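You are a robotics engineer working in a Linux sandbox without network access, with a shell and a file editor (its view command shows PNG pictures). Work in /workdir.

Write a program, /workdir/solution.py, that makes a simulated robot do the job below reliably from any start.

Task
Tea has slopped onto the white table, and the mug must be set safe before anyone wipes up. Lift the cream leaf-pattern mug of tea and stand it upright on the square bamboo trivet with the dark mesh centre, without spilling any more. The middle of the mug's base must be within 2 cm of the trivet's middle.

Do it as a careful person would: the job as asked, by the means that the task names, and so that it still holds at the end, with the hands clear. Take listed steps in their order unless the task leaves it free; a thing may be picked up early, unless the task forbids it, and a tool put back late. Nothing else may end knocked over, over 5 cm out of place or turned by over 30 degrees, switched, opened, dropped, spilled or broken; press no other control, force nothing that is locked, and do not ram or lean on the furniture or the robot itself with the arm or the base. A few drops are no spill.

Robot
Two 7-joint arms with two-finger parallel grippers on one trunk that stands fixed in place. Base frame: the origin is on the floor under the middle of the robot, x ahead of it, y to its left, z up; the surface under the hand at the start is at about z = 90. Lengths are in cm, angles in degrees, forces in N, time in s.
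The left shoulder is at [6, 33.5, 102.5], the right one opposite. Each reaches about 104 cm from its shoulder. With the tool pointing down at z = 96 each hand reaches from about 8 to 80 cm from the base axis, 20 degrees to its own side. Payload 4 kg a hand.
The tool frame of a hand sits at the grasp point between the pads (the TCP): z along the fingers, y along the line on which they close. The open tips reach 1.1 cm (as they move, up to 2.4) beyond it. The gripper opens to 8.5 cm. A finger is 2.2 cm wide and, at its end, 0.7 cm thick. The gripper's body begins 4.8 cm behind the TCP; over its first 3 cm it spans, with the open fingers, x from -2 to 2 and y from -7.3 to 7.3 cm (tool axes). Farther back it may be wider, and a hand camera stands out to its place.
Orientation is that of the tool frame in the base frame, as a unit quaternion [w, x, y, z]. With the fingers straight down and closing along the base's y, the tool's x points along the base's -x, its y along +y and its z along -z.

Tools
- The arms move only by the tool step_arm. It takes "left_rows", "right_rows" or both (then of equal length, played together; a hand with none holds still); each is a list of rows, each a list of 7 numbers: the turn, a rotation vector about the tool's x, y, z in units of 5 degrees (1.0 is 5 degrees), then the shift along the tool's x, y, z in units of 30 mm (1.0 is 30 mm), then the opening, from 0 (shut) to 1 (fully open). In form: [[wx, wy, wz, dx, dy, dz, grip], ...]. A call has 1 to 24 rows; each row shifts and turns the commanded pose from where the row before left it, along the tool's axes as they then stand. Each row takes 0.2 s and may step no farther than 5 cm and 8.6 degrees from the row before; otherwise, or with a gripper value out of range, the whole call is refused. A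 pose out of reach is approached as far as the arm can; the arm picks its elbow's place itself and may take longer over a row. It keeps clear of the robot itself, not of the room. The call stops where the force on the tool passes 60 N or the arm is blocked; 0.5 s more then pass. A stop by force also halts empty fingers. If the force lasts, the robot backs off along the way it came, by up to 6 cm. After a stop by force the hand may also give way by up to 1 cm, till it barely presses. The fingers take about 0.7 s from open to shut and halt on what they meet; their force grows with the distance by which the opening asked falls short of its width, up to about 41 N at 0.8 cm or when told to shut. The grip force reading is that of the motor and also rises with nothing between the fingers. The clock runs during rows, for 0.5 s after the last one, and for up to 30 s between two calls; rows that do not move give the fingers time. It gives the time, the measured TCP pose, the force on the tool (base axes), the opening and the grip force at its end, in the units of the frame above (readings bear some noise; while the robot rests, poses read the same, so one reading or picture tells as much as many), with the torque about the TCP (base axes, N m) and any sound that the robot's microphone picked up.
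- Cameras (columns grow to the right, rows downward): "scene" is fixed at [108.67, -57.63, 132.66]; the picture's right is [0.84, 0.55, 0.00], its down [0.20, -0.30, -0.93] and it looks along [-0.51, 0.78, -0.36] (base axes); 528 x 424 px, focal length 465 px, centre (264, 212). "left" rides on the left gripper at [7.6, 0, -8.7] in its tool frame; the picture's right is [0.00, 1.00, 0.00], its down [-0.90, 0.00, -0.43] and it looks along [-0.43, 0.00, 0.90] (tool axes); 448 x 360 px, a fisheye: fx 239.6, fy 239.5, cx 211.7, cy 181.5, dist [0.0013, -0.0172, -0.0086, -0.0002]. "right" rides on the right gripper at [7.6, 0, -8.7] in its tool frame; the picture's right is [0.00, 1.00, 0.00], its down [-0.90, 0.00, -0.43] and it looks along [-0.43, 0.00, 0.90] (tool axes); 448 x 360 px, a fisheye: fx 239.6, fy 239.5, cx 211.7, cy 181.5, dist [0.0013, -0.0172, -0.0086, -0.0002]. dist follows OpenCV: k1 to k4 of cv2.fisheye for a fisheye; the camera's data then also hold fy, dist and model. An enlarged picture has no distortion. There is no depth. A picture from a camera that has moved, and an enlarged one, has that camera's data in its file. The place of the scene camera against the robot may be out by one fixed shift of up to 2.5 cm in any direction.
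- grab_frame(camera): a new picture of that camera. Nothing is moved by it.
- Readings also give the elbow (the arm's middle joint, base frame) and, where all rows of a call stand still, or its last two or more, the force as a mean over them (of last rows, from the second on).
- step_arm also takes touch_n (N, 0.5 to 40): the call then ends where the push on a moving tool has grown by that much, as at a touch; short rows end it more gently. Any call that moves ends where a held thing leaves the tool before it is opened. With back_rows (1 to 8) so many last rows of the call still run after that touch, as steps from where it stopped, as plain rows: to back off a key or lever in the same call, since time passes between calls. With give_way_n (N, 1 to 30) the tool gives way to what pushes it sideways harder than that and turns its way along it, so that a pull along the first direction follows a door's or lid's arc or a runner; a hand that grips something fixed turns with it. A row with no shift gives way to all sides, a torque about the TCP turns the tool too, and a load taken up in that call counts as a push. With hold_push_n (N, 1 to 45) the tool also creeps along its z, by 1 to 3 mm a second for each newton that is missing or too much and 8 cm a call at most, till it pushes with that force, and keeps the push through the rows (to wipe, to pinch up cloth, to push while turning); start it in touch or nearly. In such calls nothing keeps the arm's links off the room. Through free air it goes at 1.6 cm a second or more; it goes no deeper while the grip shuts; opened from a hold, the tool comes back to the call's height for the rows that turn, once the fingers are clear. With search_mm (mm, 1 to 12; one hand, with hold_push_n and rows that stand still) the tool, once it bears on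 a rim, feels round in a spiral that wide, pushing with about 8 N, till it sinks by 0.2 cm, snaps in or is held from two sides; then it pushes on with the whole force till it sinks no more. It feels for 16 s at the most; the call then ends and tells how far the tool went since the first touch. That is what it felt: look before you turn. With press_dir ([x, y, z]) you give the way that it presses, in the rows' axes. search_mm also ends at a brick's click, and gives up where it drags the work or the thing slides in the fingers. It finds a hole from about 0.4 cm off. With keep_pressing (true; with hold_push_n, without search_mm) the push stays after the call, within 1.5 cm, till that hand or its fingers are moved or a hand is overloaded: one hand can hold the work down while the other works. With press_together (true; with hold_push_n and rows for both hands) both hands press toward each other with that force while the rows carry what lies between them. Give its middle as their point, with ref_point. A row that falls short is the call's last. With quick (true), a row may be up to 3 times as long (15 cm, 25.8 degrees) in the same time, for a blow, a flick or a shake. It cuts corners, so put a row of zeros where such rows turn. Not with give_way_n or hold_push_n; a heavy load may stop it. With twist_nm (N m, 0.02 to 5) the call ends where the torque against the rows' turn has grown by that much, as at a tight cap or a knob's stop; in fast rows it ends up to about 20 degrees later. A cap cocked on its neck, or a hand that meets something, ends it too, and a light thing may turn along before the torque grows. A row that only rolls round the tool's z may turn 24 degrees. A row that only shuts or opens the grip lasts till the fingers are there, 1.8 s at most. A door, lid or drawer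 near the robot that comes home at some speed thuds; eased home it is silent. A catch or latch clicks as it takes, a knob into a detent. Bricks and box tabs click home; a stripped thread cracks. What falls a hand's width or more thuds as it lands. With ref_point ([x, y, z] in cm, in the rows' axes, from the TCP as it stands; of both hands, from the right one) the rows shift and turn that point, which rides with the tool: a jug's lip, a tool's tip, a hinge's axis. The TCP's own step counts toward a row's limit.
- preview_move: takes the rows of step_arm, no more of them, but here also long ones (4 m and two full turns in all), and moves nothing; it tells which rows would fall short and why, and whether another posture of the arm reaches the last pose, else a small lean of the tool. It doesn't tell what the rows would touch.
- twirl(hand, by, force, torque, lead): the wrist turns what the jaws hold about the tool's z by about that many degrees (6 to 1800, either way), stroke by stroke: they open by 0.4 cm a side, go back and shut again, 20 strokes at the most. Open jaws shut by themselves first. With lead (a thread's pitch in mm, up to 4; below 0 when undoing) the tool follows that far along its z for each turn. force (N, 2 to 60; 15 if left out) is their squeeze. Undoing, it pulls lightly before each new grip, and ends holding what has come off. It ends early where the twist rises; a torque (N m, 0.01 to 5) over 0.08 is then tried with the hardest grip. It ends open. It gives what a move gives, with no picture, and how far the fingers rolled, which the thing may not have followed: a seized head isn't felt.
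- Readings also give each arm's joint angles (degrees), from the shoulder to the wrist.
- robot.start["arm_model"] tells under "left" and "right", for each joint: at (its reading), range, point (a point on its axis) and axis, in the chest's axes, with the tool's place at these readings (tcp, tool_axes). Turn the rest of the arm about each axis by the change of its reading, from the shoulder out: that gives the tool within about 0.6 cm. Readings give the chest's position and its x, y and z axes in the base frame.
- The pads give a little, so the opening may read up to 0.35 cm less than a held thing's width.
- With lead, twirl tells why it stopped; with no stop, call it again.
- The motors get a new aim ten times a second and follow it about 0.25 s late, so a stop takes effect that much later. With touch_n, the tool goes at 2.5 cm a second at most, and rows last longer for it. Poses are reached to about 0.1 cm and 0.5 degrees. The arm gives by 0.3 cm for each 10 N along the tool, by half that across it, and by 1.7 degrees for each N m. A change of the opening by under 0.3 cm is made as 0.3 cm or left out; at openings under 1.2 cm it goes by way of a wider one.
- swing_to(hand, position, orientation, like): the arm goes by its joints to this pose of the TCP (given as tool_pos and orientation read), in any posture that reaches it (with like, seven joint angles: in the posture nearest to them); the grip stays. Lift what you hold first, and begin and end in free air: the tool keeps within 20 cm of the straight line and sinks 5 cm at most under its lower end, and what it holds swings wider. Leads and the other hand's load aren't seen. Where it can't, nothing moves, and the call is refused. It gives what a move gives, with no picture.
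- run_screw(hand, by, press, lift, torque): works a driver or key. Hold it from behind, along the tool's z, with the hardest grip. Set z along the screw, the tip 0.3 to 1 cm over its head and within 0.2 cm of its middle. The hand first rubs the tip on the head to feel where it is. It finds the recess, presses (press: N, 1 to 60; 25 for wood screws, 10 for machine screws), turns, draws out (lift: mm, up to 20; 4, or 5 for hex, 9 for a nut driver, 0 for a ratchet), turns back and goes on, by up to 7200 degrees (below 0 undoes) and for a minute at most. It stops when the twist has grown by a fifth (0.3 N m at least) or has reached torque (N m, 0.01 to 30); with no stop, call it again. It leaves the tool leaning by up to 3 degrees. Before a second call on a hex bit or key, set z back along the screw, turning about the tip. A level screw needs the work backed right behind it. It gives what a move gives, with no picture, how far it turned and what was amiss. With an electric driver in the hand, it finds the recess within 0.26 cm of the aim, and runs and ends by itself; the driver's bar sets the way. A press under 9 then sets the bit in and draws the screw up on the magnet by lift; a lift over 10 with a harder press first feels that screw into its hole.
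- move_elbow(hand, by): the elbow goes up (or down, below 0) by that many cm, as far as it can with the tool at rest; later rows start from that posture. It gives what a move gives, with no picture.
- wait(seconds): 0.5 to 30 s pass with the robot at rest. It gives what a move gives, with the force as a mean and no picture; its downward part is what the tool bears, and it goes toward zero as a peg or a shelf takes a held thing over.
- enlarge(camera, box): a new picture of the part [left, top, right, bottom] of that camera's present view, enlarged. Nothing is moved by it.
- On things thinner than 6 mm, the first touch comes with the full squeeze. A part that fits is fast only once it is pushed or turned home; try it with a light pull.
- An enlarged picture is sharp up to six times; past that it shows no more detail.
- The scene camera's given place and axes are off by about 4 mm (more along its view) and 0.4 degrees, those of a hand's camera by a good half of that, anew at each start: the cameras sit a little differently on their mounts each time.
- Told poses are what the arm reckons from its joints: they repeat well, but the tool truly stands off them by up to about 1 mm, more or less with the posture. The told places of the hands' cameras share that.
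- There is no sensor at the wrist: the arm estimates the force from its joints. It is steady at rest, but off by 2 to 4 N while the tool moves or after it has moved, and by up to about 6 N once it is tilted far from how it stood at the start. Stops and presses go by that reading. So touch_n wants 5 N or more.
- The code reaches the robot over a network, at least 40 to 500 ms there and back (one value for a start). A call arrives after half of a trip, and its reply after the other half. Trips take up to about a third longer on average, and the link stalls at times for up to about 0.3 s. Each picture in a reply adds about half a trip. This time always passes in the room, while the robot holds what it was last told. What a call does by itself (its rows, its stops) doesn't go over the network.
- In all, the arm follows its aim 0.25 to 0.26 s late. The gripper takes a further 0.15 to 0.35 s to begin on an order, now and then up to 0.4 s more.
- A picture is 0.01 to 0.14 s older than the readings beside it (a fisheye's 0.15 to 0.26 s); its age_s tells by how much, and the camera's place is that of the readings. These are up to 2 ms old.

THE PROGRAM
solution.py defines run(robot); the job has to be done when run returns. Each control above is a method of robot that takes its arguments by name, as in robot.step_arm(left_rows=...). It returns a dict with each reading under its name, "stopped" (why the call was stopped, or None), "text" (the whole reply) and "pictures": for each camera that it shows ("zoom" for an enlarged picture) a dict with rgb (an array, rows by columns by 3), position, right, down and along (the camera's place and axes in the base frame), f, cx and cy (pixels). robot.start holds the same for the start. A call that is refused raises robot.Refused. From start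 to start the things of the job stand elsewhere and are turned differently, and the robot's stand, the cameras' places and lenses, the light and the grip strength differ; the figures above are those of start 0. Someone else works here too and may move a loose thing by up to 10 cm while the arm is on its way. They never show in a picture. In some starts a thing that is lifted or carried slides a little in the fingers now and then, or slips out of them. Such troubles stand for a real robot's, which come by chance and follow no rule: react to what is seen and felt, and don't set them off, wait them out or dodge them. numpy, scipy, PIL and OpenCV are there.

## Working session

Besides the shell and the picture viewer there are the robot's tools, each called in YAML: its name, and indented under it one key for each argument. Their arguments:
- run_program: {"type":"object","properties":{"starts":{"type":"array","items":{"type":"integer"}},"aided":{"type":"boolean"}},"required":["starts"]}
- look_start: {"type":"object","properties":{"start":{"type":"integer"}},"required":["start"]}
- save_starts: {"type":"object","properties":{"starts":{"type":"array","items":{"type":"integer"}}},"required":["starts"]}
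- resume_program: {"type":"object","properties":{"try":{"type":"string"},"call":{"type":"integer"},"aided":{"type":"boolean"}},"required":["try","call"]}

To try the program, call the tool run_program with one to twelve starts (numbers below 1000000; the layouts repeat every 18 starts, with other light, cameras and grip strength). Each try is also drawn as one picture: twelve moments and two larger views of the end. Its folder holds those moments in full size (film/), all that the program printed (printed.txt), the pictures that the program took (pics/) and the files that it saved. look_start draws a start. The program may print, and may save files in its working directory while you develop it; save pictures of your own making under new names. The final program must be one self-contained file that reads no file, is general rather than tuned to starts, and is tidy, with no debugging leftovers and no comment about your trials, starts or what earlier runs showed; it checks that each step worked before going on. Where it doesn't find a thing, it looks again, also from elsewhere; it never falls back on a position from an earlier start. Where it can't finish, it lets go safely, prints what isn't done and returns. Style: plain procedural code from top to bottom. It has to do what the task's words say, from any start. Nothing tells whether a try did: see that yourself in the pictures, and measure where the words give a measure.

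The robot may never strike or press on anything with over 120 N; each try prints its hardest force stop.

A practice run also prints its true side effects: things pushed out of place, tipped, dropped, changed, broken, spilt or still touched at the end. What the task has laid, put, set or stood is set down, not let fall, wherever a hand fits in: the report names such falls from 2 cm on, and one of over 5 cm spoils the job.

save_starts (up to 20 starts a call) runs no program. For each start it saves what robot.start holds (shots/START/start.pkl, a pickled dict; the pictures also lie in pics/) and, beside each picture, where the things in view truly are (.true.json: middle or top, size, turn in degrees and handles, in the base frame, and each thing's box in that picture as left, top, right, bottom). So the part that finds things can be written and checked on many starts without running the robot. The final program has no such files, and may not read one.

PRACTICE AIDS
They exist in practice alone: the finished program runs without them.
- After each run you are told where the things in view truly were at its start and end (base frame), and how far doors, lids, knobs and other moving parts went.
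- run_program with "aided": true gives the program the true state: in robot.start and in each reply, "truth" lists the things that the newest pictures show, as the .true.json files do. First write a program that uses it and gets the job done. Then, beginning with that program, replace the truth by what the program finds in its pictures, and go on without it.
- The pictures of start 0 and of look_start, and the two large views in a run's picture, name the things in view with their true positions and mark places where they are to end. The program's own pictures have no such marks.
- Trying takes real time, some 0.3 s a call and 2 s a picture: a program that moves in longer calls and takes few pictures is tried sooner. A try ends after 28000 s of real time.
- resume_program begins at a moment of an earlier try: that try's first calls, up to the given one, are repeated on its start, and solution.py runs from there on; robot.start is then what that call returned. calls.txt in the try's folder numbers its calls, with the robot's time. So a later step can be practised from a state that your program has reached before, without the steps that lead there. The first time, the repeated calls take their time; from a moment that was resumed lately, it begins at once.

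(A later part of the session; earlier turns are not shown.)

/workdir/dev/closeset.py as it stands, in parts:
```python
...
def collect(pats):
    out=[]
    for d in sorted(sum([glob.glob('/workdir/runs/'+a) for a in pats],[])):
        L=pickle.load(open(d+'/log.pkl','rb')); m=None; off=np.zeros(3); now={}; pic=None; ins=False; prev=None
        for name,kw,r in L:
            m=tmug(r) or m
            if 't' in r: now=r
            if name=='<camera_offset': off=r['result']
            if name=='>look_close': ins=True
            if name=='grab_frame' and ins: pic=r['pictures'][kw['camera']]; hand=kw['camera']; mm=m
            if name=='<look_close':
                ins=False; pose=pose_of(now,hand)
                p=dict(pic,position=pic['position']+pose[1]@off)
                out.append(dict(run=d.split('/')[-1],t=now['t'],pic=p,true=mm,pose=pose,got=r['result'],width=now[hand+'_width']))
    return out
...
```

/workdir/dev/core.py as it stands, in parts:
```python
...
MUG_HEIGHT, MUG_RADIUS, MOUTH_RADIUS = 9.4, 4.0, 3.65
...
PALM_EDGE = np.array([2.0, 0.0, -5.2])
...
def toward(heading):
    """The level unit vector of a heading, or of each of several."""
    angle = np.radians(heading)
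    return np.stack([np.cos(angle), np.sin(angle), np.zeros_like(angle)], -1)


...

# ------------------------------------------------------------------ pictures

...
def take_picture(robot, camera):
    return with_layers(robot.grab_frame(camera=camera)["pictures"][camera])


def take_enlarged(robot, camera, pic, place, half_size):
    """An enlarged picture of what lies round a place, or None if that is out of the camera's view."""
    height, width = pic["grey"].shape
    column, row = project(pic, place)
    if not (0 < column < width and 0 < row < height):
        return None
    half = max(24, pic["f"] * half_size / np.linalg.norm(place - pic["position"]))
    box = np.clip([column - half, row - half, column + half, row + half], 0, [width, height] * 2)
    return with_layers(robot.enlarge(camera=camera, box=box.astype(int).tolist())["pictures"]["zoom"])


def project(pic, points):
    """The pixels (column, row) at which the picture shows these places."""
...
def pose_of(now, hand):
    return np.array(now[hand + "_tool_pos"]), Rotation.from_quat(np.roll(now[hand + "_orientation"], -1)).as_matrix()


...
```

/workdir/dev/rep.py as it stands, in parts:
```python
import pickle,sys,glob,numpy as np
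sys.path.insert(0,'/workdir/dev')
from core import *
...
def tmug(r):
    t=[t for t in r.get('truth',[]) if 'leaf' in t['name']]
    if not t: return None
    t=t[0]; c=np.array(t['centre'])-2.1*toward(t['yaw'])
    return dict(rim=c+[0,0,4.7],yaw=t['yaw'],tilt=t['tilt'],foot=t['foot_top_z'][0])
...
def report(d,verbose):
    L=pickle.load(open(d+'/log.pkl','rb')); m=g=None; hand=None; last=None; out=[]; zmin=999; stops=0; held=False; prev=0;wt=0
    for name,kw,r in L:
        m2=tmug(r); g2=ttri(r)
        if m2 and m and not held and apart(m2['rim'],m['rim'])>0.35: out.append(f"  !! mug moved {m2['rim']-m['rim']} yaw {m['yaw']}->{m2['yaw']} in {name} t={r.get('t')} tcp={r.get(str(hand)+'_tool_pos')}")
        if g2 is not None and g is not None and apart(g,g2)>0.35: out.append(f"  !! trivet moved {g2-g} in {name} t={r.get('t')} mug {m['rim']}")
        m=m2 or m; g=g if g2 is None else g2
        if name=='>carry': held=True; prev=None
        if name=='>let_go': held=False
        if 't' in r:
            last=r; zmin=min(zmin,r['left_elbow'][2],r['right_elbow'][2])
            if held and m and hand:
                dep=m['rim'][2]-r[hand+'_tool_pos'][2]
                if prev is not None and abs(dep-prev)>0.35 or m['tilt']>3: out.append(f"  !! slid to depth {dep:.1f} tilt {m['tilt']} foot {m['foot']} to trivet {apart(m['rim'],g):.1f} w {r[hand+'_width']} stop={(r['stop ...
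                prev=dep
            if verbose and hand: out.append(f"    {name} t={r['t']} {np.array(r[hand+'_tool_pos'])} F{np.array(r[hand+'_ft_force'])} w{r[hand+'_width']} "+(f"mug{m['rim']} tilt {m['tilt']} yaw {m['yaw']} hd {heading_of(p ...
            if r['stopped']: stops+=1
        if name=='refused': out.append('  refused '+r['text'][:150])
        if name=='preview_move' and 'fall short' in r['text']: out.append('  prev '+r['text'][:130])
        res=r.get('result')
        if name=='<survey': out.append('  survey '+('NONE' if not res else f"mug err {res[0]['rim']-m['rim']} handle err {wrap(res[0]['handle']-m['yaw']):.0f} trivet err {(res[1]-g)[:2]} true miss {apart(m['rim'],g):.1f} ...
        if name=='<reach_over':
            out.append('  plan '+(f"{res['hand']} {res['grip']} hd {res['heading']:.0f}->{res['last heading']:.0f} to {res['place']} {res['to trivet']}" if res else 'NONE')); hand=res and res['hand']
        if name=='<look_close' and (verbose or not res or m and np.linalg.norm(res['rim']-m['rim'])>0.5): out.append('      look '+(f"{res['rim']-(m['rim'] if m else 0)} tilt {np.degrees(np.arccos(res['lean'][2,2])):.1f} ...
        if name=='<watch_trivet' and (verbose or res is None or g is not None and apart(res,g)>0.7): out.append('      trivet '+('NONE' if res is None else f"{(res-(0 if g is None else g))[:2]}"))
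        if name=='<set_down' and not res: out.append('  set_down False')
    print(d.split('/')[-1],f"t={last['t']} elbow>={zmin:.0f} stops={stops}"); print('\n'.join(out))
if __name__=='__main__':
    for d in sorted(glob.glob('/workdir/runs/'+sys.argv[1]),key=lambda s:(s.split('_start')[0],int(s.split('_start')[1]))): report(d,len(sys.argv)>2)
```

run_program:
  starts: [257,263,265,267,269,273,275,283]
  aided: true

```text
start 257: the program ran to its end; ended at 293 s after 192 calls; force stops 0; side effects: none; picture: runs/019_start257/film.png
truly, at the start (base frame, cm): leaf pattern mug middle [55.8, -15.6, 94.7], turned 57.0 degrees; bamboo trivet top [83.2, -20.1, 90.9], turned 34.0 degrees; bamboo trivet middle [83.2, -20.2, 90.4], turned 39.0 degrees
truly, at the end (base frame, cm): leaf pattern mug middle [83.3, -22.1, 95.6], turned -88.0 degrees; bamboo trivet top [83.2, -20.1, 90.9], turned 34.0 degrees
TEST goal -120.0 handle now -117.0 t 210.5
Done: the mug stands 0.2 cm from the trivet's middle.

start 263: the program ran to its end; ended at 344 s after 227 calls; force stops 0; side effects: none; picture: runs/019_start263/film.png
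truly, at the start (base frame, cm): leaf pattern mug middle [86.1, -21.3, 94.7], turned 102.0 degrees; bamboo trivet top [73.5, 17.4, 90.9], turned 129.0 degrees; small table bin middle [50.5, 43.5, 96.5], turned -90.0 degrees; bamboo trivet middle [73.6, 17.4, 90.4], turned 134.0 degrees
truly, at the end (base frame, cm): leaf pattern mug middle [75.2, 16.5, 95.6], turned -33.0 degrees; bamboo trivet top [73.5, 17.4, 90.9], turned 129.0 degrees; small table bin middle [50.5, 43.5, 96.5], turned -90.0 degrees
TEST goal -90.0 handle now -90.0 t 247.3
Done: the mug stands 0.1 cm from the trivet's middle.

start 265: the program ran to its end; ended at 272 s after 203 calls; force stops 0; side effects: none; picture: runs/019_start265/film.png
truly, at the start (base frame, cm): leaf pattern mug middle [72.3, -18.2, 94.7], turned 102.0 degrees; bamboo trivet top [76.6, 23.8, 90.9], turned 140.0 degrees; bamboo trivet middle [76.7, 23.8, 90.4], turned 144.0 degrees
truly, at the end (base frame, cm): leaf pattern mug middle [78.1, 22.5, 95.6], turned -40.0 degrees; bamboo trivet top [76.6, 23.8, 90.9], turned 140.0 degrees
TEST goal -45.0 handle now -42.0 t 175.9
Done: the mug stands 0.4 cm from the trivet's middle.

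start 267: the program ran to its end; ended at 181 s after 127 calls; force stops 0; side effects: none; picture: runs/019_start267/film.png
truly, at the start (base frame, cm): leaf pattern mug middle [69.5, -13.8, 94.7], turned 57.0 degrees; bamboo trivet top [93.8, 5.8, 90.9], turned -42.0 degrees
truly, at the end (base frame, cm): leaf pattern mug middle [93.3, 7.8, 95.6], turned 86.0 degrees; bamboo trivet top [93.8, 5.8, 90.9], turned -42.0 degrees
TEST goal 130.0 handle now 129.0 t 95.2
Done: the mug stands 0.4 cm from the trivet's middle.

start 269: the program ran to its end; ended at 391 s after 210 calls; force stops 0; side effects: none; picture: runs/019_start269/film.png
truly, at the start (base frame, cm): leaf pattern mug middle [72.5, 7.7, 94.7], turned 57.0 degrees; bamboo trivet top [86.8, 24.5, 90.9], turned 10.0 degrees
truly, at the end (base frame, cm): leaf pattern mug middle [87.3, 22.3, 95.6], turned -67.0 degrees; bamboo trivet top [86.8, 24.5, 90.9], turned 10.0 degrees
The fingers have slid on the mug; setting the mug down for a new grip.
The fingers have slid on the mug; setting the mug down for a new grip.
TEST goal -90.0 handle now -90.0 t 285.6
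Done: the mug stands 0.5 cm from the trivet's middle.

start 273: the program ran to its end; ended at 566 s after 272 calls; force stops 0; side effects: none; picture: runs/019_start273/film.png
truly, at the start (base frame, cm): leaf pattern mug middle [58.9, -32.1, 94.7], turned 57.0 degrees; bamboo trivet top [88.1, -5.0, 90.9], turned 168.0 degrees; paper napkin middle [68.5, -47.7, 91.2], its own corners [[68.9, -35.7, 91.1], [56.7, -45.3, 91.2], [68.1, -59.7, 91.0], [80.3, -50.1, 91.2]], 100% lying open; paper napkin middle [68.8, -47.8, 91.5], its own corners [[68.8, -36.3, 93.2], [57.0, -45.8, 91.4], [68.8, -59.8, 91.4], [80.6, -49.8, 91.5]], 100% lying open; paper napkin middle [68.7, -47.6, 90.8], its own corners [[68.8, -35.6, 90.8], [56.9, -45.4, 90.8], [68.6, -59.6, 90.7], [80.5, -49.8, 90.8]], 100% lying open; paper napkin middle [69.1, -47.8, 91.3], its own corners [[69.0, -35.8, 91.3], [57.3, -46.0, 91.3], [69.3, -59.9, 91.2], [81.0, -49.7, 91.3]], 100% lying open; paper napkin middle [68.7, -47.4, 90.3], its own corners [[68.9, -35.4, 90.3], [56.9, -45.2, 90.3], [68.5, -59.4, 90.1], [80.6, -49.7, 90.3]], 100% lying open; paper napkin middle [69.1, -47.9, 91.0], its own corners [[69.1, -35.9, 91.0], [57.3, -45.8, 91.0], [69.1, -59.9, 90.9], [81.0, -50.0, 91.0]], 100% lying open; paper napkin middle [69.0, -48.0, 90.9], its own corners [[68.7, -36.0, 90.9], [57.1, -46.2, 90.9], [69.2, -60.0, 90.8], [80.9, -49.8, 90.9]], 100% lying open; paper napkin middle [68.9, -47.9, 90.5], its own corners [[69.0, -35.8, 90.5], [57.1, -45.7, 90.5], [68.8, -59.9, 90.4], [80.8, -50.0, 90.5]], 100% lying open; paper napkin middle [68.8, -47.6, 90.1], its own corners [[68.5, -35.6, 90.1], [56.9, -45.8, 90.0], [69.1, -59.6, 89.9], [80.7, -49.3, 90.1]], 100% lying open;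 paper napkin middle [69.0, -48.1, 90.7], its own corners [[68.8, -36.1, 90.7], [57.1, -46.2, 90.6], [69.1, -60.1, 90.5], [80.8, -50.0, 90.7]], 100% lying open; paper napkin middle [69.1, -47.6, 90.2], its own corners [[68.8, -35.6, 90.2], [57.2, -45.8, 90.1], [69.3, -59.7, 90.0], [80.9, -49.5, 90.2]], 100% lying open
truly, at the end (base frame, cm): leaf pattern mug middle [58.2, -34.3, 94.7], turned 128.0 degrees; bamboo trivet top [88.1, -5.0, 90.9], turned 168.0 degrees
TEST goal 160.0 handle now 138.0 t 98.3
The fingers have slid on the mug; setting the mug down for a new grip.
The fingers have slid on the mug; setting the mug down for a new grip.
The fingers have slid on the mug; setting the mug down for a new grip.
The fingers have slid on the mug; setting the mug down for a new grip.
The fingers have slid on the mug; setting the mug down for a new grip.
The fingers have slid on the mug; setting the mug down for a new grip.
The fingers have slid on the mug; setting the mug down for a new grip.
The fingers have slid on the mug; setting the mug down for a new grip.
Not done: the mug stands 42.2 cm from the trivet's middle.

start 275: the program ran to its end; ended at 259 s after 178 calls; force stops 0; side effects: none; picture: runs/019_start275/film.png
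truly, at the start (base frame, cm): leaf pattern mug middle [55.8, -15.6, 94.7], turned 57.0 degrees; bamboo trivet top [83.2, -20.1, 90.9], turned 34.0 degrees
truly, at the end (base frame, cm): leaf pattern mug middle [84.3, -21.8, 95.6], turned -57.0 degrees; bamboo trivet top [83.2, -20.1, 90.9], turned 34.0 degrees
TEST goal -90.0 handle now -90.0 t 176.2
Done: the mug stands 0.0 cm from the trivet's middle.

start 283: the program ran to its end; ended at 204 s after 150 calls; force stops 0; side effects: none; picture: runs/019_start283/film.png
truly, at the start (base frame, cm): leaf pattern mug middle [72.3, -18.2, 94.7], turned 102.0 degrees; bamboo trivet top [76.6, 23.8, 90.9], turned 140.0 degrees
truly, at the end (base frame, cm): leaf pattern mug middle [78.5, 23.8, 95.6], turned 5.0 degrees; bamboo trivet top [76.6, 23.8, 90.9], turned 140.0 degrees
TEST goal 0.0 handle now 3.0 t 102.9
Done: the mug stands 0.3 cm from the trivet's middle.
```

```bash
cd /workdir && cp dev/final_v1.py solution.py && python3 dev/rep.py '019_*' 2>&1 | cut -c1-200; python3 dev/rep.py '019_start273' v 2>&1 | cut -c1-200 | sed -n 38,90p
```

```text
019_start257 t=291.9 elbow>=121 stops=6
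  survey mug err [ 0.1 -0.4  0.0] handle err 0 trivet err [-0.0 -0.8] true miss 28.7
  prev right hand would fall short: row 5 (row 5: joint 4 at its end (1 is at the shoulder); short by 0.2 cm and 62.0 degrees; another po
  prev right hand would fall short: row 5 (row 5: joint 4, 7 at its end (1 is at the shoulder); short by 0.2 cm and 54.0 degrees; another
  plan right (32, 2.6, 0, 54) hd 70->-40 to [ 54.8 -17.8  99.4] False
      trivet [ 0.3 -0.7]
      trivet [ 0.4 -0.7]
  !! slid to depth 2.4 tilt 1 foot 91.7 to trivet 28.7 w 8.15 stop=
      trivet [ 0.3 -0.7]
      trivet [ 0.4 -0.7]
      trivet [ 0.4 -0.7]
      trivet [ 0.3 -0.7]
      trivet [ 0.3 -0.7]
  survey mug err [ 0.1 -0.6  0.0] handle err 1 trivet err [-0.0 -0.7] true miss 28.7
  plan left (20, 3.0, 0, 54) hd -30->-93 to [ 54.7 -18.2  99.4] False
      look [ 0.2 -0.3 -0.3] tilt 0.5 q 0.00
      trivet [-0.4 -0.8]
      trivet [-0.4 -0.7]
  !! slid to depth 2.8 tilt 1 foot 91.7 to trivet 28.7 w 7.96 stop=
      trivet [-0.4 -0.8]
  !! slid to depth 2.3 tilt 2 foot 91.7 to trivet 28.4 w 7.96 stop=
      trivet [-0.4 -0.7]
  survey mug err [-0.1 -0.6  0.0] handle err -1 trivet err [-0.0 -0.7] true miss 28.5
  survey mug err [-0.1 -0.6  0.0] handle err -1 trivet err [-0.1 -0.7] true miss 28.5
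  plan left (20, 3.0, 0, 54) hd -76->-45 to [ 83.1 -20.8  90.9] True
      trivet [-0.4 -0.8]
  !! slid to depth 2.8 tilt 2 foot 91.8 to trivet 22.6 w 8.12 stop=
      trivet [-0.4 -0.8]
  survey mug err [-0.2 -0.6  0.0] handle err -2 trivet err [ 0.0 -0.5] true miss 0.1
019_start263 t=343.2 elbow>=110 stops=8
  survey mug err [ 0.2 -0.0  0.0] handle err 0 trivet err [0.4 0.1] true miss 42.8
  refused it found no way there; nothing moved
  plan right (20, 3.0, 0, 54) hd 48->-40 to [ 86.8 -23.4  99.4] False
      trivet [ 0.6 -0.3]
      trivet [ 0.6 -0.4]
      trivet [ 0.6 -0.4]
      trivet [ 0.6 -0.4]
      trivet [ 0.6 -0.3]
      trivet [ 0.5 -0.4]
  survey mug err [ 0.4 -0.1  0.0] handle err 7 trivet err [0.5 0.1] true miss 42.8
  refused it found no way there; nothing moved
  plan right (20, 3.0, 0, 54) hd 48->-40 to [ 87.0 -23.4  99.4] False
      trivet [ 0.6 -0.4]
      trivet [ 0.6 -0.4]
      trivet [ 0.6 -0.3]
      trivet [ 0.6 -0.4]
      trivet [ 0.6 -0.4]
  survey mug err [ 0.4 -0.2  0.0] handle err -1 trivet err [0.5 0.1] true miss 42.6
  plan right (20, 3.0, 0, 54) hd -21->-36 to [ 87.2 -23.3  99.4] False
      trivet [ 0.7 -0.4]
      trivet [ 0.6 -0.3]
  survey mug err [ 0.3 -0.3  0.0] handle err -2 trivet err [0.5 0.1] true miss 42.7
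  survey mug err [ 0.3 -0.3  0.0] handle err -5 trivet err [0.5 0.1] true miss 42.7
  plan right (20, 3.0, 0, 54) hd -39->17 to [74.0 17.5 90.9] True
      trivet [ 0.6 -0.4]
      trivet [ 0.6 -0.4]
      trivet [ 0.6 -0.4]
      trivet [ 0.6 -0.3]
  survey mug err [ 0.3 -0.1  0.0] handle err -6 trivet err [0.3 0.1] true miss 0.3
019_start265 t=271.2 elbow>=118 stops=6
  survey mug err [-0.4 -0.2  0.0] handle err 0 trivet err [-0.1 -0.1] true miss 44.2
  plan right (20, 3.0, 0, 54) hd 62->-48 to [ 72.3 -20.4  99.4] False
  !! slid to depth 2.5 tilt 1 foot 91.5 to trivet 44.6 w 8.12 stop=
  survey mug err [-0.3 -0.4  0.0] handle err 1 trivet err [-0.1 -0.0] true miss 44.1
  plan left (20, 3.0, 0, 54) hd -14->-58 to [ 71.8 -20.4  99.4] False
  survey mug err [-0.3 -0.4  0.0] handle err -1 trivet err [-0.1 -0.1] true miss 44.4
  survey mug err [-0.3 -0.4  0.0] handle err -1 trivet err [-0.2 -0.1] true miss 44.4
  plan left (20, 3.0, 0, 54) hd -28->-28 to [76.4 23.7 90.9] True
  survey mug err [-0.2 -0.3  0.0] handle err -5 trivet err [-0.2  0.1] true miss 0.1
019_start267 t=179.8 elbow>=120 stops=4
  survey mug err [-0.2 -0.1  0.0] handle err 3 trivet err [-0.1 -0.0] true miss 33.2
  plan right (32, 2.6, 0, 54) hd 6->76 to [ 68.2 -15.7  99.4] False
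  survey mug err [-0.2 -0.1  0.0] handle err 2 trivet err [-0.1 -0.0] true miss 33.5
  survey mug err [-0.2 -0.1  0.0] handle err 2 trivet err [-0.1 -0.1] true miss 33.5
  plan right (20, 3.0, 0, 54) hd 75->34 to [93.7  5.7 90.9] True
  survey mug err [-0.1 -0.1  0.0] handle err 4 trivet err [-0.4 -0.1] true miss 0.7
019_start269 t=385.5 elbow>=115 stops=8
  survey mug err [ 0.0 -0.3  0.0] handle err 3 trivet err [ 0.2 -0.7] true miss 24.1
  plan left (20, 3.0, 0, 54) hd 33->-77 to [71.4  5.6 99.4] False
  survey mug err [ 0.1 -0.4  0.0] handle err 3 trivet err [ 0.2 -0.6] true miss 24.6
  plan left (20, 3.0, 0, 54) hd 21->-89 to [71.2  5.1 99.4] False
  survey mug err [-0.0 -0.4  0.0] handle err 2 trivet err [ 0.2 -0.6] true miss 25.4
  plan left (20, 3.0, 0, 54) hd 21->-89 to [70.3  4.7 99.4] False
  !! slid to depth 2.6 tilt 2 foot 91.4 to trivet 25.7 w 7.96 stop=
  survey mug err [-0.1 -0.6  0.0] handle err -1 trivet err [ 0.2 -0.6] true miss 25.6
  survey mug err [-0.1 -0.6  0.0] handle err -1 trivet err [ 0.2 -0.6] true miss 25.6
  plan left (20, 3.0, 0, 54) hd -50->-27 to [87.0 23.9 90.9] True
      look [ 0.1 -0.4 -0.3] tilt 0.3 q 0.00
  survey mug err [-0.1 -0.6  0.0] handle err -2 trivet err [ 0.0 -0.7] true miss 0.4
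019_start273 t=563.6 elbow>=131 stops=18
  survey mug err [-0.1  0.0  0.0] handle err 3 trivet err [ 0.2 -0.2] true miss 41.9
  plan right (45, 2.6, 0, 50) hd 10->90 to [ 57.7 -33.8  99.4] False
  !! slid to depth 2.8 tilt 4 foot 92.0 to trivet 41.9 w 8.06 stop=
  !! slid to depth 2.8 tilt 4 foot 92.0 to trivet 41.9 w 8.06 stop=
  !! slid to depth 2.8 tilt 4 foot 92.1 to trivet 41.9 w 8.06 stop=
  !! slid to depth 2.8 tilt 4 foot 92.0 to trivet 41.8 w 8.06 stop=
  survey mug err [-0.2 -0.1  0.0] handle err 2 trivet err [ 0.2 -0.2] true miss 41.8
  plan NONE
  survey mug err [-0.2 -0.1  0.0] handle err 2 trivet err [ 0.2 -0.2] true miss 41.8
  plan right (50, 2.5, 180, 25) hd -30->9 to [88.3 -5.2 90.9] True
  !! slid to depth 3.1 tilt 10 foot 91.9 to trivet 41.8 w 8.17 stop=
      look [ 0.4 -0.4 -0.6] tilt 1.8 q 0.00
  !! slid to depth 3.0 tilt 10 foot 89.8 to trivet 41.8 w 8.17 stop=stopped in row 21 (right hand): the force on the tool changed by as mu
  !! slid to depth 3.0 tilt 9 foot 89.8 to trivet 41.8 w 8.17 stop=stopped in row 7 (right hand): the force on the tool changed by as muc
  !! mug moved [-0.6  0.4 -0.8] yaw 136.0->133.0 in step_arm t=144.7 tcp=[58.67, -34.49, 97.19]
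  survey mug err [-0.2 -0.0  0.0] handle err -1 trivet err [ 0.2 -0.2] true miss 41.9
  plan right (50, 2.5, 180, 25) hd -36->9 to [88.3 -5.2 90.9] True
  !! slid to depth 3.1 tilt 10 foot 91.7 to trivet 41.9 w 8.17 stop=
      look [ 0.4 -0.4 -0.6] tilt 2.4 q 0.00
  !! slid to depth 3.1 tilt 10 foot 89.9 to trivet 41.9 w 8.17 stop=stopped in row 19 (right hand): the force on the tool changed by as mu
  !! slid to depth 3.1 tilt 10 foot 89.9 to trivet 41.8 w 8.17 stop=stopped in row 7 (right hand): the force on the tool changed by as muc
  !! mug moved [-0.6  0.3 -0.9] yaw 134.0->132.0 in step_arm t=202.8 tcp=[58.69, -34.8, 97.21]
  survey mug err [-0.2 -0.1  0.0] handle err 0 trivet err [ 0.1 -0.2] true miss 42.0
  plan right (50, 2.5, 180, 25) hd -36->9 to [88.2 -5.2 90.9] True
  !! slid to depth 3.0 tilt 10 foot 91.7 to trivet 42.1 w 8.17 stop=
      look [-0.1 -0.2 -3.6] tilt 9.3 q 0.00
  !! slid to depth 3.1 tilt 10 foot 89.8 to trivet 42.0 w 8.17 stop=stopped in row 20 (right hand): the force on the tool changed by as mu
  !! slid to depth 3.1 tilt 10 foot 89.8 to trivet 42.0 w 8.17 stop=stopped in row 7 (right hand): the force on the tool changed by as muc
  !! mug moved [-0.6  0.4 -0.9] yaw 132.0->130.0 in step_arm t=261.4 tcp=[58.81, -35.17, 97.23]
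  survey mug err [-0.2 -0.0  0.0] handle err 1 trivet err [ 0.2 -0.2] true miss 42.1
  plan right (50, 2.5, 180, 25) hd -36->9 to [88.3 -5.2 90.9] True
  !! slid to depth 3.1 tilt 10 foot 91.7 to trivet 41.9 w 8.17 stop=
      look [ 0.4 -0.3 -0.6] tilt 1.1 q 0.00
  !! slid to depth 3.1 tilt 10 foot 89.7 to trivet 41.9 w 8.17 stop=stopped in row 20 (right hand): the force on the tool changed by as mu
  !! slid to depth 3.0 tilt 10 foot 89.7 to trivet 41.9 w 8.17 stop=stopped in row 7 (right hand): the force on the tool changed by as muc
  !! mug moved [-0.4  0.4 -0.8] yaw 131.0->130.0 in step_arm t=319.6 tcp=[59.14, -35.25, 97.26]
  survey mug err [-0.2 -0.0  0.0] handle err 2 trivet err [ 0.2 -0.2] true miss 42.0
  plan right (50, 2.5, 180, 25) hd -36->9 to [88.3 -5.2 90.9] True
  !! slid to depth 3.0 tilt 10 foot 91.8 to trivet 42.0 w 8.17 stop=
      look [ 0.4 -0.4 -0.6] tilt 1.1 q 0.00
  !! slid to depth 3.0 tilt 9 foot 89.8 to trivet 41.9 w 8.17 stop=stopped in row 20 (right hand): the force on the tool changed by as mu
  !! slid to depth 3.0 tilt 9 foot 89.8 to trivet 41.9 w 8.17 stop=stopped in row 7 (right hand): the force on the tool changed by as muc
  !! mug moved [-0.4  0.3 -0.8] yaw 130.0->131.0 in step_arm t=377.6 tcp=[59.44, -35.55, 97.28]
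  survey mug err [-0.2 -0.0  0.0] handle err -1 trivet err [ 0.2 -0.2] true miss 42.0
  plan right (50, 2.5, 180, 25) hd -36->9 to [88.3 -5.2 90.9] True
  !! slid to depth 3.0 tilt 9 foot 91.8 to trivet 42.0 w 8.17 stop=
      look [-0.1 -0.4 -3.5] tilt 10.9 q 0.00
  !! slid to depth 3.1 tilt 9 foot 89.9 to trivet 42.0 w 8.17 stop=stopped in row 20 (right hand): the force on the tool changed by as mu
  !! slid to depth 3.1 tilt 9 foot 89.9 to trivet 42.0 w 8.17 stop=stopped in row 7 (right hand): the force on the tool changed by as muc
  !! mug moved [-0.5  0.3 -0.8] yaw 133.0->127.0 in step_arm t=435.1 tcp=[59.46, -35.77, 97.15]
  survey mug err [-0.2 -0.1  0.0] handle err 1 trivet err [ 0.1 -0.2] true miss 42.1
  plan right (50, 2.5, 180, 25) hd -38->9 to [88.2 -5.2 90.9] True
  !! slid to depth 3.0 tilt 10 foot 91.7 to trivet 42.1 w 8.17 stop=
      look [-0.2 -0.2 -3.7] tilt 8.8 q 0.00
  !! slid to depth 3.0 tilt 10 foot 89.8 to trivet 42.1 w 8.17 stop=stopped in row 20 (right hand): the force on the tool changed by as mu
  !! slid to depth 3.0 tilt 9 foot 89.8 to trivet 42.1 w 8.17 stop=stopped in row 7 (right hand): the force on the tool changed by as muc
  !! mug moved [-0.3  0.3 -0.8] yaw 127.0->129.0 in step_arm t=492.5 tcp=[59.73, -36.12, 97.22]
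  survey mug err [-0.2 -0.0  0.0] handle err 0 trivet err [ 0.2 -0.2] true miss 42.1
  plan right (50, 2.5, 180, 25) hd -38->9 to [88.3 -5.2 90.9] True
  !! slid to depth 3.2 tilt 10 foot 91.8 to trivet 42.1 w 8.17 stop=
      look [-0.1 -0.4 -3.6] tilt 11.2 q 0.00
  !! slid to depth 3.2 tilt 10 foot 89.8 to trivet 42.1 w 8.17 stop=stopped in row 20 (right hand): the force on the tool changed by as mu
  !! slid to depth 3.2 tilt 10 foot 89.8 to trivet 42.2 w 8.17 stop=stopped in row 6 (right hand): the force on the tool changed by as muc
  !! mug moved [-0.3  0.3 -0.9] yaw 128.0->128.0 in step_arm t=549.5 tcp=[59.86, -36.3, 97.1]
  survey mug err [-0.2 -0.0  0.0] handle err 1 trivet err [ 0.2 -0.2] true miss 42.1
019_start275 t=257.6 elbow>=115 stops=6
  survey mug err [ 0.2 -0.1  0.0] handle err 0 trivet err [ 0.4 -0.3] true miss 28.7
  plan right (20, 3.0, 0, 54) hd 70->-40 to [ 54.8 -17.4  99.4] False
      trivet [ 0.8 -0.6]
      trivet [ 0.8 -0.6]
      trivet [ 0.8 -0.6]
      trivet [ 0.8 -0.6]
      trivet [ 0.8 -0.6]
      trivet [ 0.8 -0.6]
      trivet [ 0.8 -0.6]
  survey mug err [ 0.1 -0.3  0.0] handle err -1 trivet err [ 0.5 -0.3] true miss 28.6
  plan left (32, 2.6, 0, 54) hd -40->-76 to [ 54.9 -17.6  99.4] False
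  survey mug err [ 0.1 -0.3  0.0] handle err -1 trivet err [ 0.4 -0.3] true miss 28.5
  survey mug err [ 0.1 -0.3  0.0] handle err -1 trivet err [ 0.4 -0.3] true miss 28.5
  plan left (20, 3.0, 0, 54) hd -76->-45 to [ 83.6 -20.4  90.9] True
  survey mug err [ 0.4 -0.3  0.0] handle err -3 trivet err [ 0.3 -0.2] true miss 0.1
019_start283 t=202.7 elbow>=117 stops=4
  survey mug err [-0.2  0.2  0.0] handle err 0 trivet err [ 0.2 -0.0] true miss 44.2
  plan right (20, 3.0, 0, 54) hd 62->-40 to [ 72.5 -20.0  99.4] False
  survey mug err [-0.1  0.1  0.0] handle err 1 trivet err [ 0.2 -0.0] true miss 43.9
  survey mug err [-0.1  0.1  0.0] handle err 1 trivet err [ 0.2 -0.0] true miss 43.9
  plan left (20, 3.0, 0, 54) hd -10->-8 to [76.8 23.8 90.9] True
      look [ 0.4 -0.1 -0.5] tilt 0.6 q 0.00
      look [ 0.4 -0.2 -0.3] tilt 0.7 q 0.00
      trivet [ 0.7 -0.0]
      trivet [ 0.7 -0.0]
  survey mug err [ 0.1 -0.1  0.0] handle err -5 trivet err [ 0.1 -0.1] true miss 0.3
    step_arm t=91.0 [ 57.6 -40.1 102.6] F[-2.3 -1.9 -1.3] w8.53 mug[ 57.8 -33.9  99.4] tilt 0 yaw 136.0 hd 89 
    step_arm t=94.2 [ 57.6 -40.1 120.0] F[-2.2 -1.2 -0.1] w8.53 mug[ 57.8 -33.9  99.4] tilt 0 yaw 136.0 hd 89 
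    swing_to t=98.3 [ 40.0 -43.0 135.1] F[-0.3  0.2 -0.3] w8.53 mug[ 57.8 -33.9  99.4] tilt 0 yaw 136.0 hd 40 
  survey mug err [-0.2 -0.1  0.0] handle err 2 trivet err [ 0.2 -0.2] true miss 41.8
  plan NONE
  survey mug err [-0.2 -0.1  0.0] handle err 2 trivet err [ 0.2 -0.2] true miss 41.8
  plan right (50, 2.5, 180, 25) hd -30->9 to [88.3 -5.2 90.9] True
    step_arm t=116.2 [ 48.9 -29.0 108.4] F[-0.6  2.1  2.1] w8.53 mug[ 57.8 -33.9  99.4] tilt 0 yaw 136.0 hd -29 
      look [ 0.1 -0.1 -0.3] tilt 1.4 q 0.00
    step_arm t=121.7 [ 53.0 -31.1 103.1] F[-0.9  0.8  1.7] w8.53 mug[ 57.8 -33.9  99.4] tilt 0 yaw 136.0 hd -30 
      look [ 0.0 -0.0 -0.2] tilt 1.8 q 0.00
    step_arm t=127.7 [ 57.6 -33.9  96.8] F[ 0.0  1.0 -0.5] w8.53 mug[ 57.8 -33.9  99.4] tilt 0 yaw 136.0 hd -30 
    step_arm t=128.7 [ 57.6 -33.9  96.8] F[-0.1  1.0 -0.4] w8.53 mug[ 57.8 -33.9  99.4] tilt 0 yaw 136.0 hd -30 
      look [-0.1  0.1 -0.3] tilt 9.6 q 0.00
    step_arm t=131.0 [ 57.7 -33.9  96.7] F[-1.6  0.8  0.0] w8.17 mug[ 57.8 -34.0  99.4] tilt 0 yaw 136.0 hd -30 
  !! slid to depth 3.1 tilt 10 foot 91.9 to trivet 41.8 w 8.17 stop=
    step_arm t=134.7 [ 58.6 -34.6  99.2] F[ 0.1 -0.2 -4.8] w8.17 mug[ 58.5 -34.6 102.3] tilt 10 yaw 136.0 hd -28 
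      look [ 0.4 -0.4 -0.6] tilt 1.8 q 0.00
      trivet [ 0.5 -0.1]
  !! slid to depth 3.0 tilt 10 foot 89.8 to trivet 41.8 w 8.17 stop=stopped in row 21 (right hand): the force on the tool changed by as mu
    step_arm t=141.1 [ 58.6 -34.5  97.2] F[-1.1 -0.3 -0.3] w8.17 mug[ 58.5 -34.5 100.2] tilt 10 yaw 136.0 hd -28 stopped in row 21 (right hand): the force on the tool changed by as much as was 
  !! slid to depth 3.0 tilt 9 foot 89.8 to trivet 41.8 w 8.17 stop=stopped in row 7 (right hand): the force on the tool changed by as muc
    step_arm t=143.3 [ 58.6 -34.5  97.2] F[-1.8 -0.9 -1.7] w8.17 mug[ 58.5 -34.5 100.2] tilt 9 yaw 136.0 hd -28 stopped in row 7 (right hand): the force on the tool changed by as much as was a
  !! mug moved [-0.6  0.4 -0.8] yaw 136.0->133.0 in step_arm t=144.7 tcp=[58.67, -34.49, 97.19]
    step_arm t=144.7 [ 58.7 -34.5  97.2] F[-1.6 -0.5 -0.2] w8.53 mug[ 57.9 -34.0  99.4] tilt 0 yaw 133.0 hd -28 
    step_arm t=148.7 [ 54.9 -32.4 104.4] F[-0.1  1.1  0.7] w8.53 mug[ 57.9 -34.0  99.4] tilt 0 yaw 133.0 hd -28 
    step_arm t=151.7 [ 54.9 -32.5 120.0] F[-1.0 -1.1 -1.0] w8.53 mug[ 57.9 -34.0  99.4] tilt 0 yaw 133.0 hd -28 
    swing_to t=159.5 [ 40.0 -43.1 135.0] F[-0.4 -1.7 -0.9] w8.53 mug[ 57.9 -34.0  99.4] tilt 0 yaw 133.0 hd 40 
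  survey mug err [-0.2 -0.0  0.0] handle err -1 trivet err [ 0.2 -0.2] true miss 41.9
    swing_to t=170.9 [ 49.5 -28.2 120.5] F[0.1 1.3 1.1] w8.53 mug[ 57.9 -34.0  99.4] tilt 0 yaw 133.0 hd -36 
    move_elbow t=172.0 [ 49.5 -28.2 120.5] F[0.1 1.3 1.1] w8.53 mug[ 57.9 -34.0  99.4] tilt 0 yaw 133.0 hd -36 
  plan right (50, 2.5, 180, 25) hd -36->9 to [88.3 -5.2 90.9] True
    step_arm t=175.4 [ 49.7 -28.3 108.3] F[ 0.3 -0.2  2.1] w8.53 mug[ 57.9 -34.0  99.4] tilt 0 yaw 133.0 hd -36 
      look [ 0.1 -0.0 -0.3] tilt 1.3 q 0.00
    step_arm t=180.9 [ 53.4 -30.8 103.1] F[-0.1  0.0  0.3] w8.53 mug[ 57.9 -34.0  99.4] tilt 0 yaw 133.0 hd -35 
      look [-0.0  0.0 -0.2] tilt 1.0 q 0.00
    step_arm t=187.0 [ 57.8 -34.0  96.7] F[-0.1 -0.2  1.7] w8.53 mug[ 57.9 -34.0  99.4] tilt 0 yaw 133.0 hd -36 
      look [-0.2  0.2 -0.2] tilt 10.2 q 0.00
    step_arm t=189.3 [ 57.8 -33.9  96.7] F[-1.0  0.6  2.8] w8.17 mug[ 57.9 -34.0  99.4] tilt 0 yaw 133.0 hd -36 
  !! slid to depth 3.1 tilt 10 foot 91.7 to trivet 41.9 w 8.17 stop=
    step_arm t=193.3 [ 58.7 -34.8  99.0] F[-2.4  1.6 -6.4] w8.17 mug[ 58.6 -34.7 102.1] tilt 10 yaw 134.0 hd -33 
      look [ 0.4 -0.4 -0.6] tilt 2.4 q 0.00
      trivet [ 0.6 -0.1]
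  !! slid to depth 3.1 tilt 10 foot 89.9 to trivet 41.9 w 8.17 stop=stopped in row 19 (right hand): the force on the tool changed by as mu
    step_arm t=199.3 [ 58.7 -34.8  97.2] F[ 0.4  0.0 -1.6] w8.17 mug[ 58.6 -34.7 100.3] tilt 10 yaw 134.0 hd -32 stopped in row 19 (right hand): the force on the tool changed by as much as was 
  !! slid to depth 3.1 tilt 10 foot 89.9 to trivet 41.8 w 8.17 stop=stopped in row 7 (right hand): the force on the tool changed by as muc
    step_arm t=201.4 [ 58.7 -34.8  97.2] F[-0.7 -0.2 -2.7] w8.17 mug[ 58.6 -34.6 100.3] tilt 10 yaw 134.0 hd -33 stopped in row 7 (right hand): the force on the tool changed by as much as was a
  !! mug moved [-0.6  0.3 -0.9] yaw 134.0->132.0 in step_arm t=202.8 tcp=[58.69, -34.8, 97.21]
    step_arm t=202.8 [ 58.7 -34.8  97.2] F[-0.7 -0.4  0.4] w8.53 mug[ 58.0 -34.4  99.4] tilt 0 yaw 132.0 hd -33 
    step_arm t=206.8 [ 55.1 -32.5 104.5] F[ 0.4 -0.1  0.0] w8.53 mug[ 58.0 -34.4  99.4] tilt 0 yaw 132.0 hd -33 
    step_arm t=209.7 [ 55.1 -32.6 120.0] F[ 0.6  0.1 -1.1] w8.53 mug[ 58.0 -34.4  99.4] tilt 0 yaw 132.0 hd -33 
    swing_to t=217.4 [ 40.0 -43.0 135.0] F[-0.9  0.1 -1.0] w8.53 mug[ 58.0 -34.4  99.4] tilt 0 yaw 132.0 hd 40 
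  survey mug err [-0.2 -0.1  0.0] handle err 0 trivet err [ 0.1 -0.2] true miss 42.0
```

View /workdir/runs/019_start273/film.png

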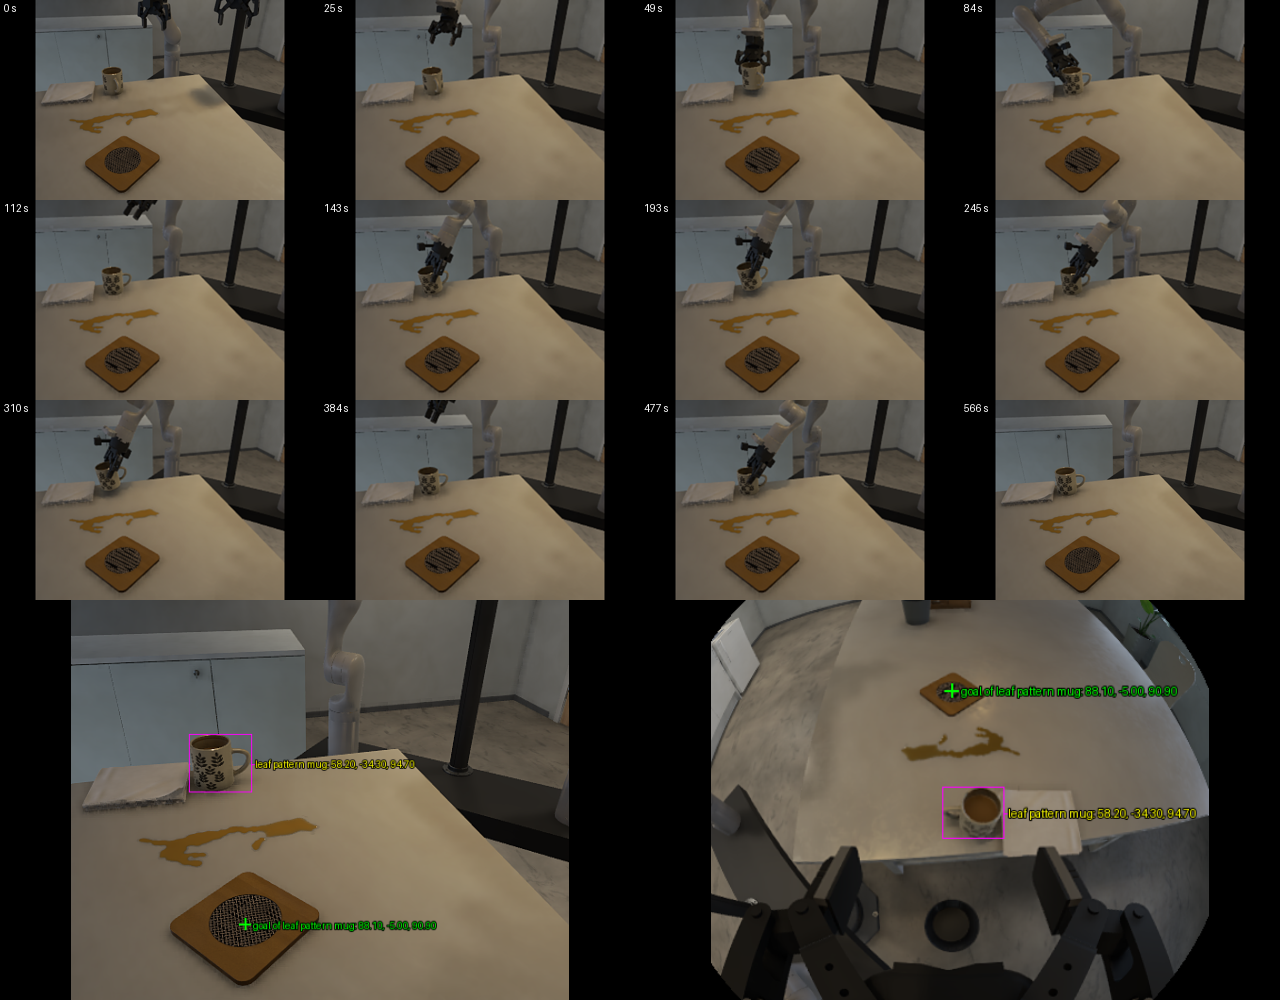

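```bash
cd /workdir && cat dev/closeset.py | head -60; cat > dev/steep.py <<'EOF'
import pickle,sys,numpy as np,cv2
sys.path.insert(0,'/workdir/dev')
import core
from core import *
from rep import tmug
def cases(d):
    L=pickle.load(open(d+'/log.pkl','rb')); m=None; plan=None; off=np.zeros(3); now={}; inl=False; out=[]
    for name,kw,r in L:
        m=tmug(r) or m
        if name=='<reach_over' and r['result']: plan=r['result']
        if name=='<camera_offset': off=r['result']
        if 't' in r and name!='grab_frame' and name!='enlarge': now=r
        if name=='>look_close': inl=True
        if name=='grab_frame' and inl: pic=r['pictures'][kw['camera']]
        if name=='<look_close':
            inl=False; out.append(dict(pic=pic,pose=pose_of(now,plan['hand']),off=off,true=m,res=r['result'],plan=plan,t=now['t']))
    return out
if __name__=='__main__':
    C=cases('/workdir/runs/019_start273'); ims=[]
    for c in C:
        if 120<c['t']<136 or 48<c['t']<56:
            pic=dict(c['pic']); pic['position']=pic['position']+c['pose'][1]@c['off']
            im=cv2.resize(pic['rgb'],None,fx=2,fy=2,interpolation=cv2.INTER_CUBIC)
            r=c['res']; P=r['rim']+MOUTH_RADIUS*toward(np.arange(0,360,6.))@r['lean'].T
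            for p in project(pic,P): cv2.circle(im,tuple(int(v) for v in p*2+.5),1,(255,0,0),-1)
            for p in project(pic,c['true']['rim']+MOUTH_RADIUS*toward(np.arange(3,360,6.))): cv2.circle(im,tuple(int(v) for v in p*2+.5),1,(0,255,0),-1)
            y=int(project(pic,c['pose'][0]+c['pose'][1]@PALM_EDGE)[1]*2); cv2.line(im,(0,y),(900,y),(0,0,255),1)
            cv2.putText(im,f"t={c['t']} pitch {c['plan']['grip'][0]}",(10,30),0,1,(255,255,0),2); ims.append(im)
    ims=ims[:1]+ims[-3:]
    cv2.imwrite('/workdir/dev/steep.png',np.vstack([np.hstack(ims[:2]),np.hstack(ims[2:])])[...,::-1])
EOF
python3 dev/steep.py
```

```text
import pickle,sys,glob,numpy as np,cv2
sys.path.insert(0,'/workdir/dev')
from core import *
from rep import tmug,ttri
def collect(pats):
    out=[]
    for d in sorted(sum([glob.glob('/workdir/runs/'+a) for a in pats],[])):
        L=pickle.load(open(d+'/log.pkl','rb')); m=None; off=np.zeros(3); now={}; pic=None; ins=False; prev=None
        for name,kw,r in L:
            m=tmug(r) or m
            if 't' in r: now=r
            if name=='<camera_offset': off=r['result']
            if name=='>look_close': ins=True
            if name=='grab_frame' and ins: pic=r['pictures'][kw['camera']]; hand=kw['camera']; mm=m
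            if name=='<look_close':
                ins=False; pose=pose_of(now,hand)
                p=dict(pic,position=pic['position']+pose[1]@off)
                out.append(dict(run=d.split('/')[-1],t=now['t'],pic=p,true=mm,pose=pose,got=r['result'],width=now[hand+'_width']))
    return out
if __name__=='__main__':
    C=collect(sys.argv[1:]); pickle.dump(C,open('/tmp/close.pkl','wb')); print(len(C))
    ims=[]
    for c in C:
        g=c['got']
        if not g or g['quality']<0.85 or np.linalg.norm(g['rim']-c['true']['rim'])>0.7:
            print(c['run'],c['t'],c['true'],g and (g['rim'].round(1),g['quality'],Rotation.from_matrix(g['lean']).as_rotvec(degrees=True).round()))
            im=c['pic']['rgb'].copy()
            if g:
                for q in project(c['pic'],mouth_outline([*g['rim'],*Rotation.from_matrix(g['lean']).as_rotvec(degrees=True)[:2],3.65])[0]): cv2.circle(im,tuple(int(v) for v in q),1,(255,0,0),-1)
            ims.append(im[...,::-1])
    ims=(ims+[0*ims[0]]*8)[:8]
    cv2.imwrite('/tmp/a.png',np.vstack([np.hstack(ims[:4]),np.hstack(ims[4:])]))
```

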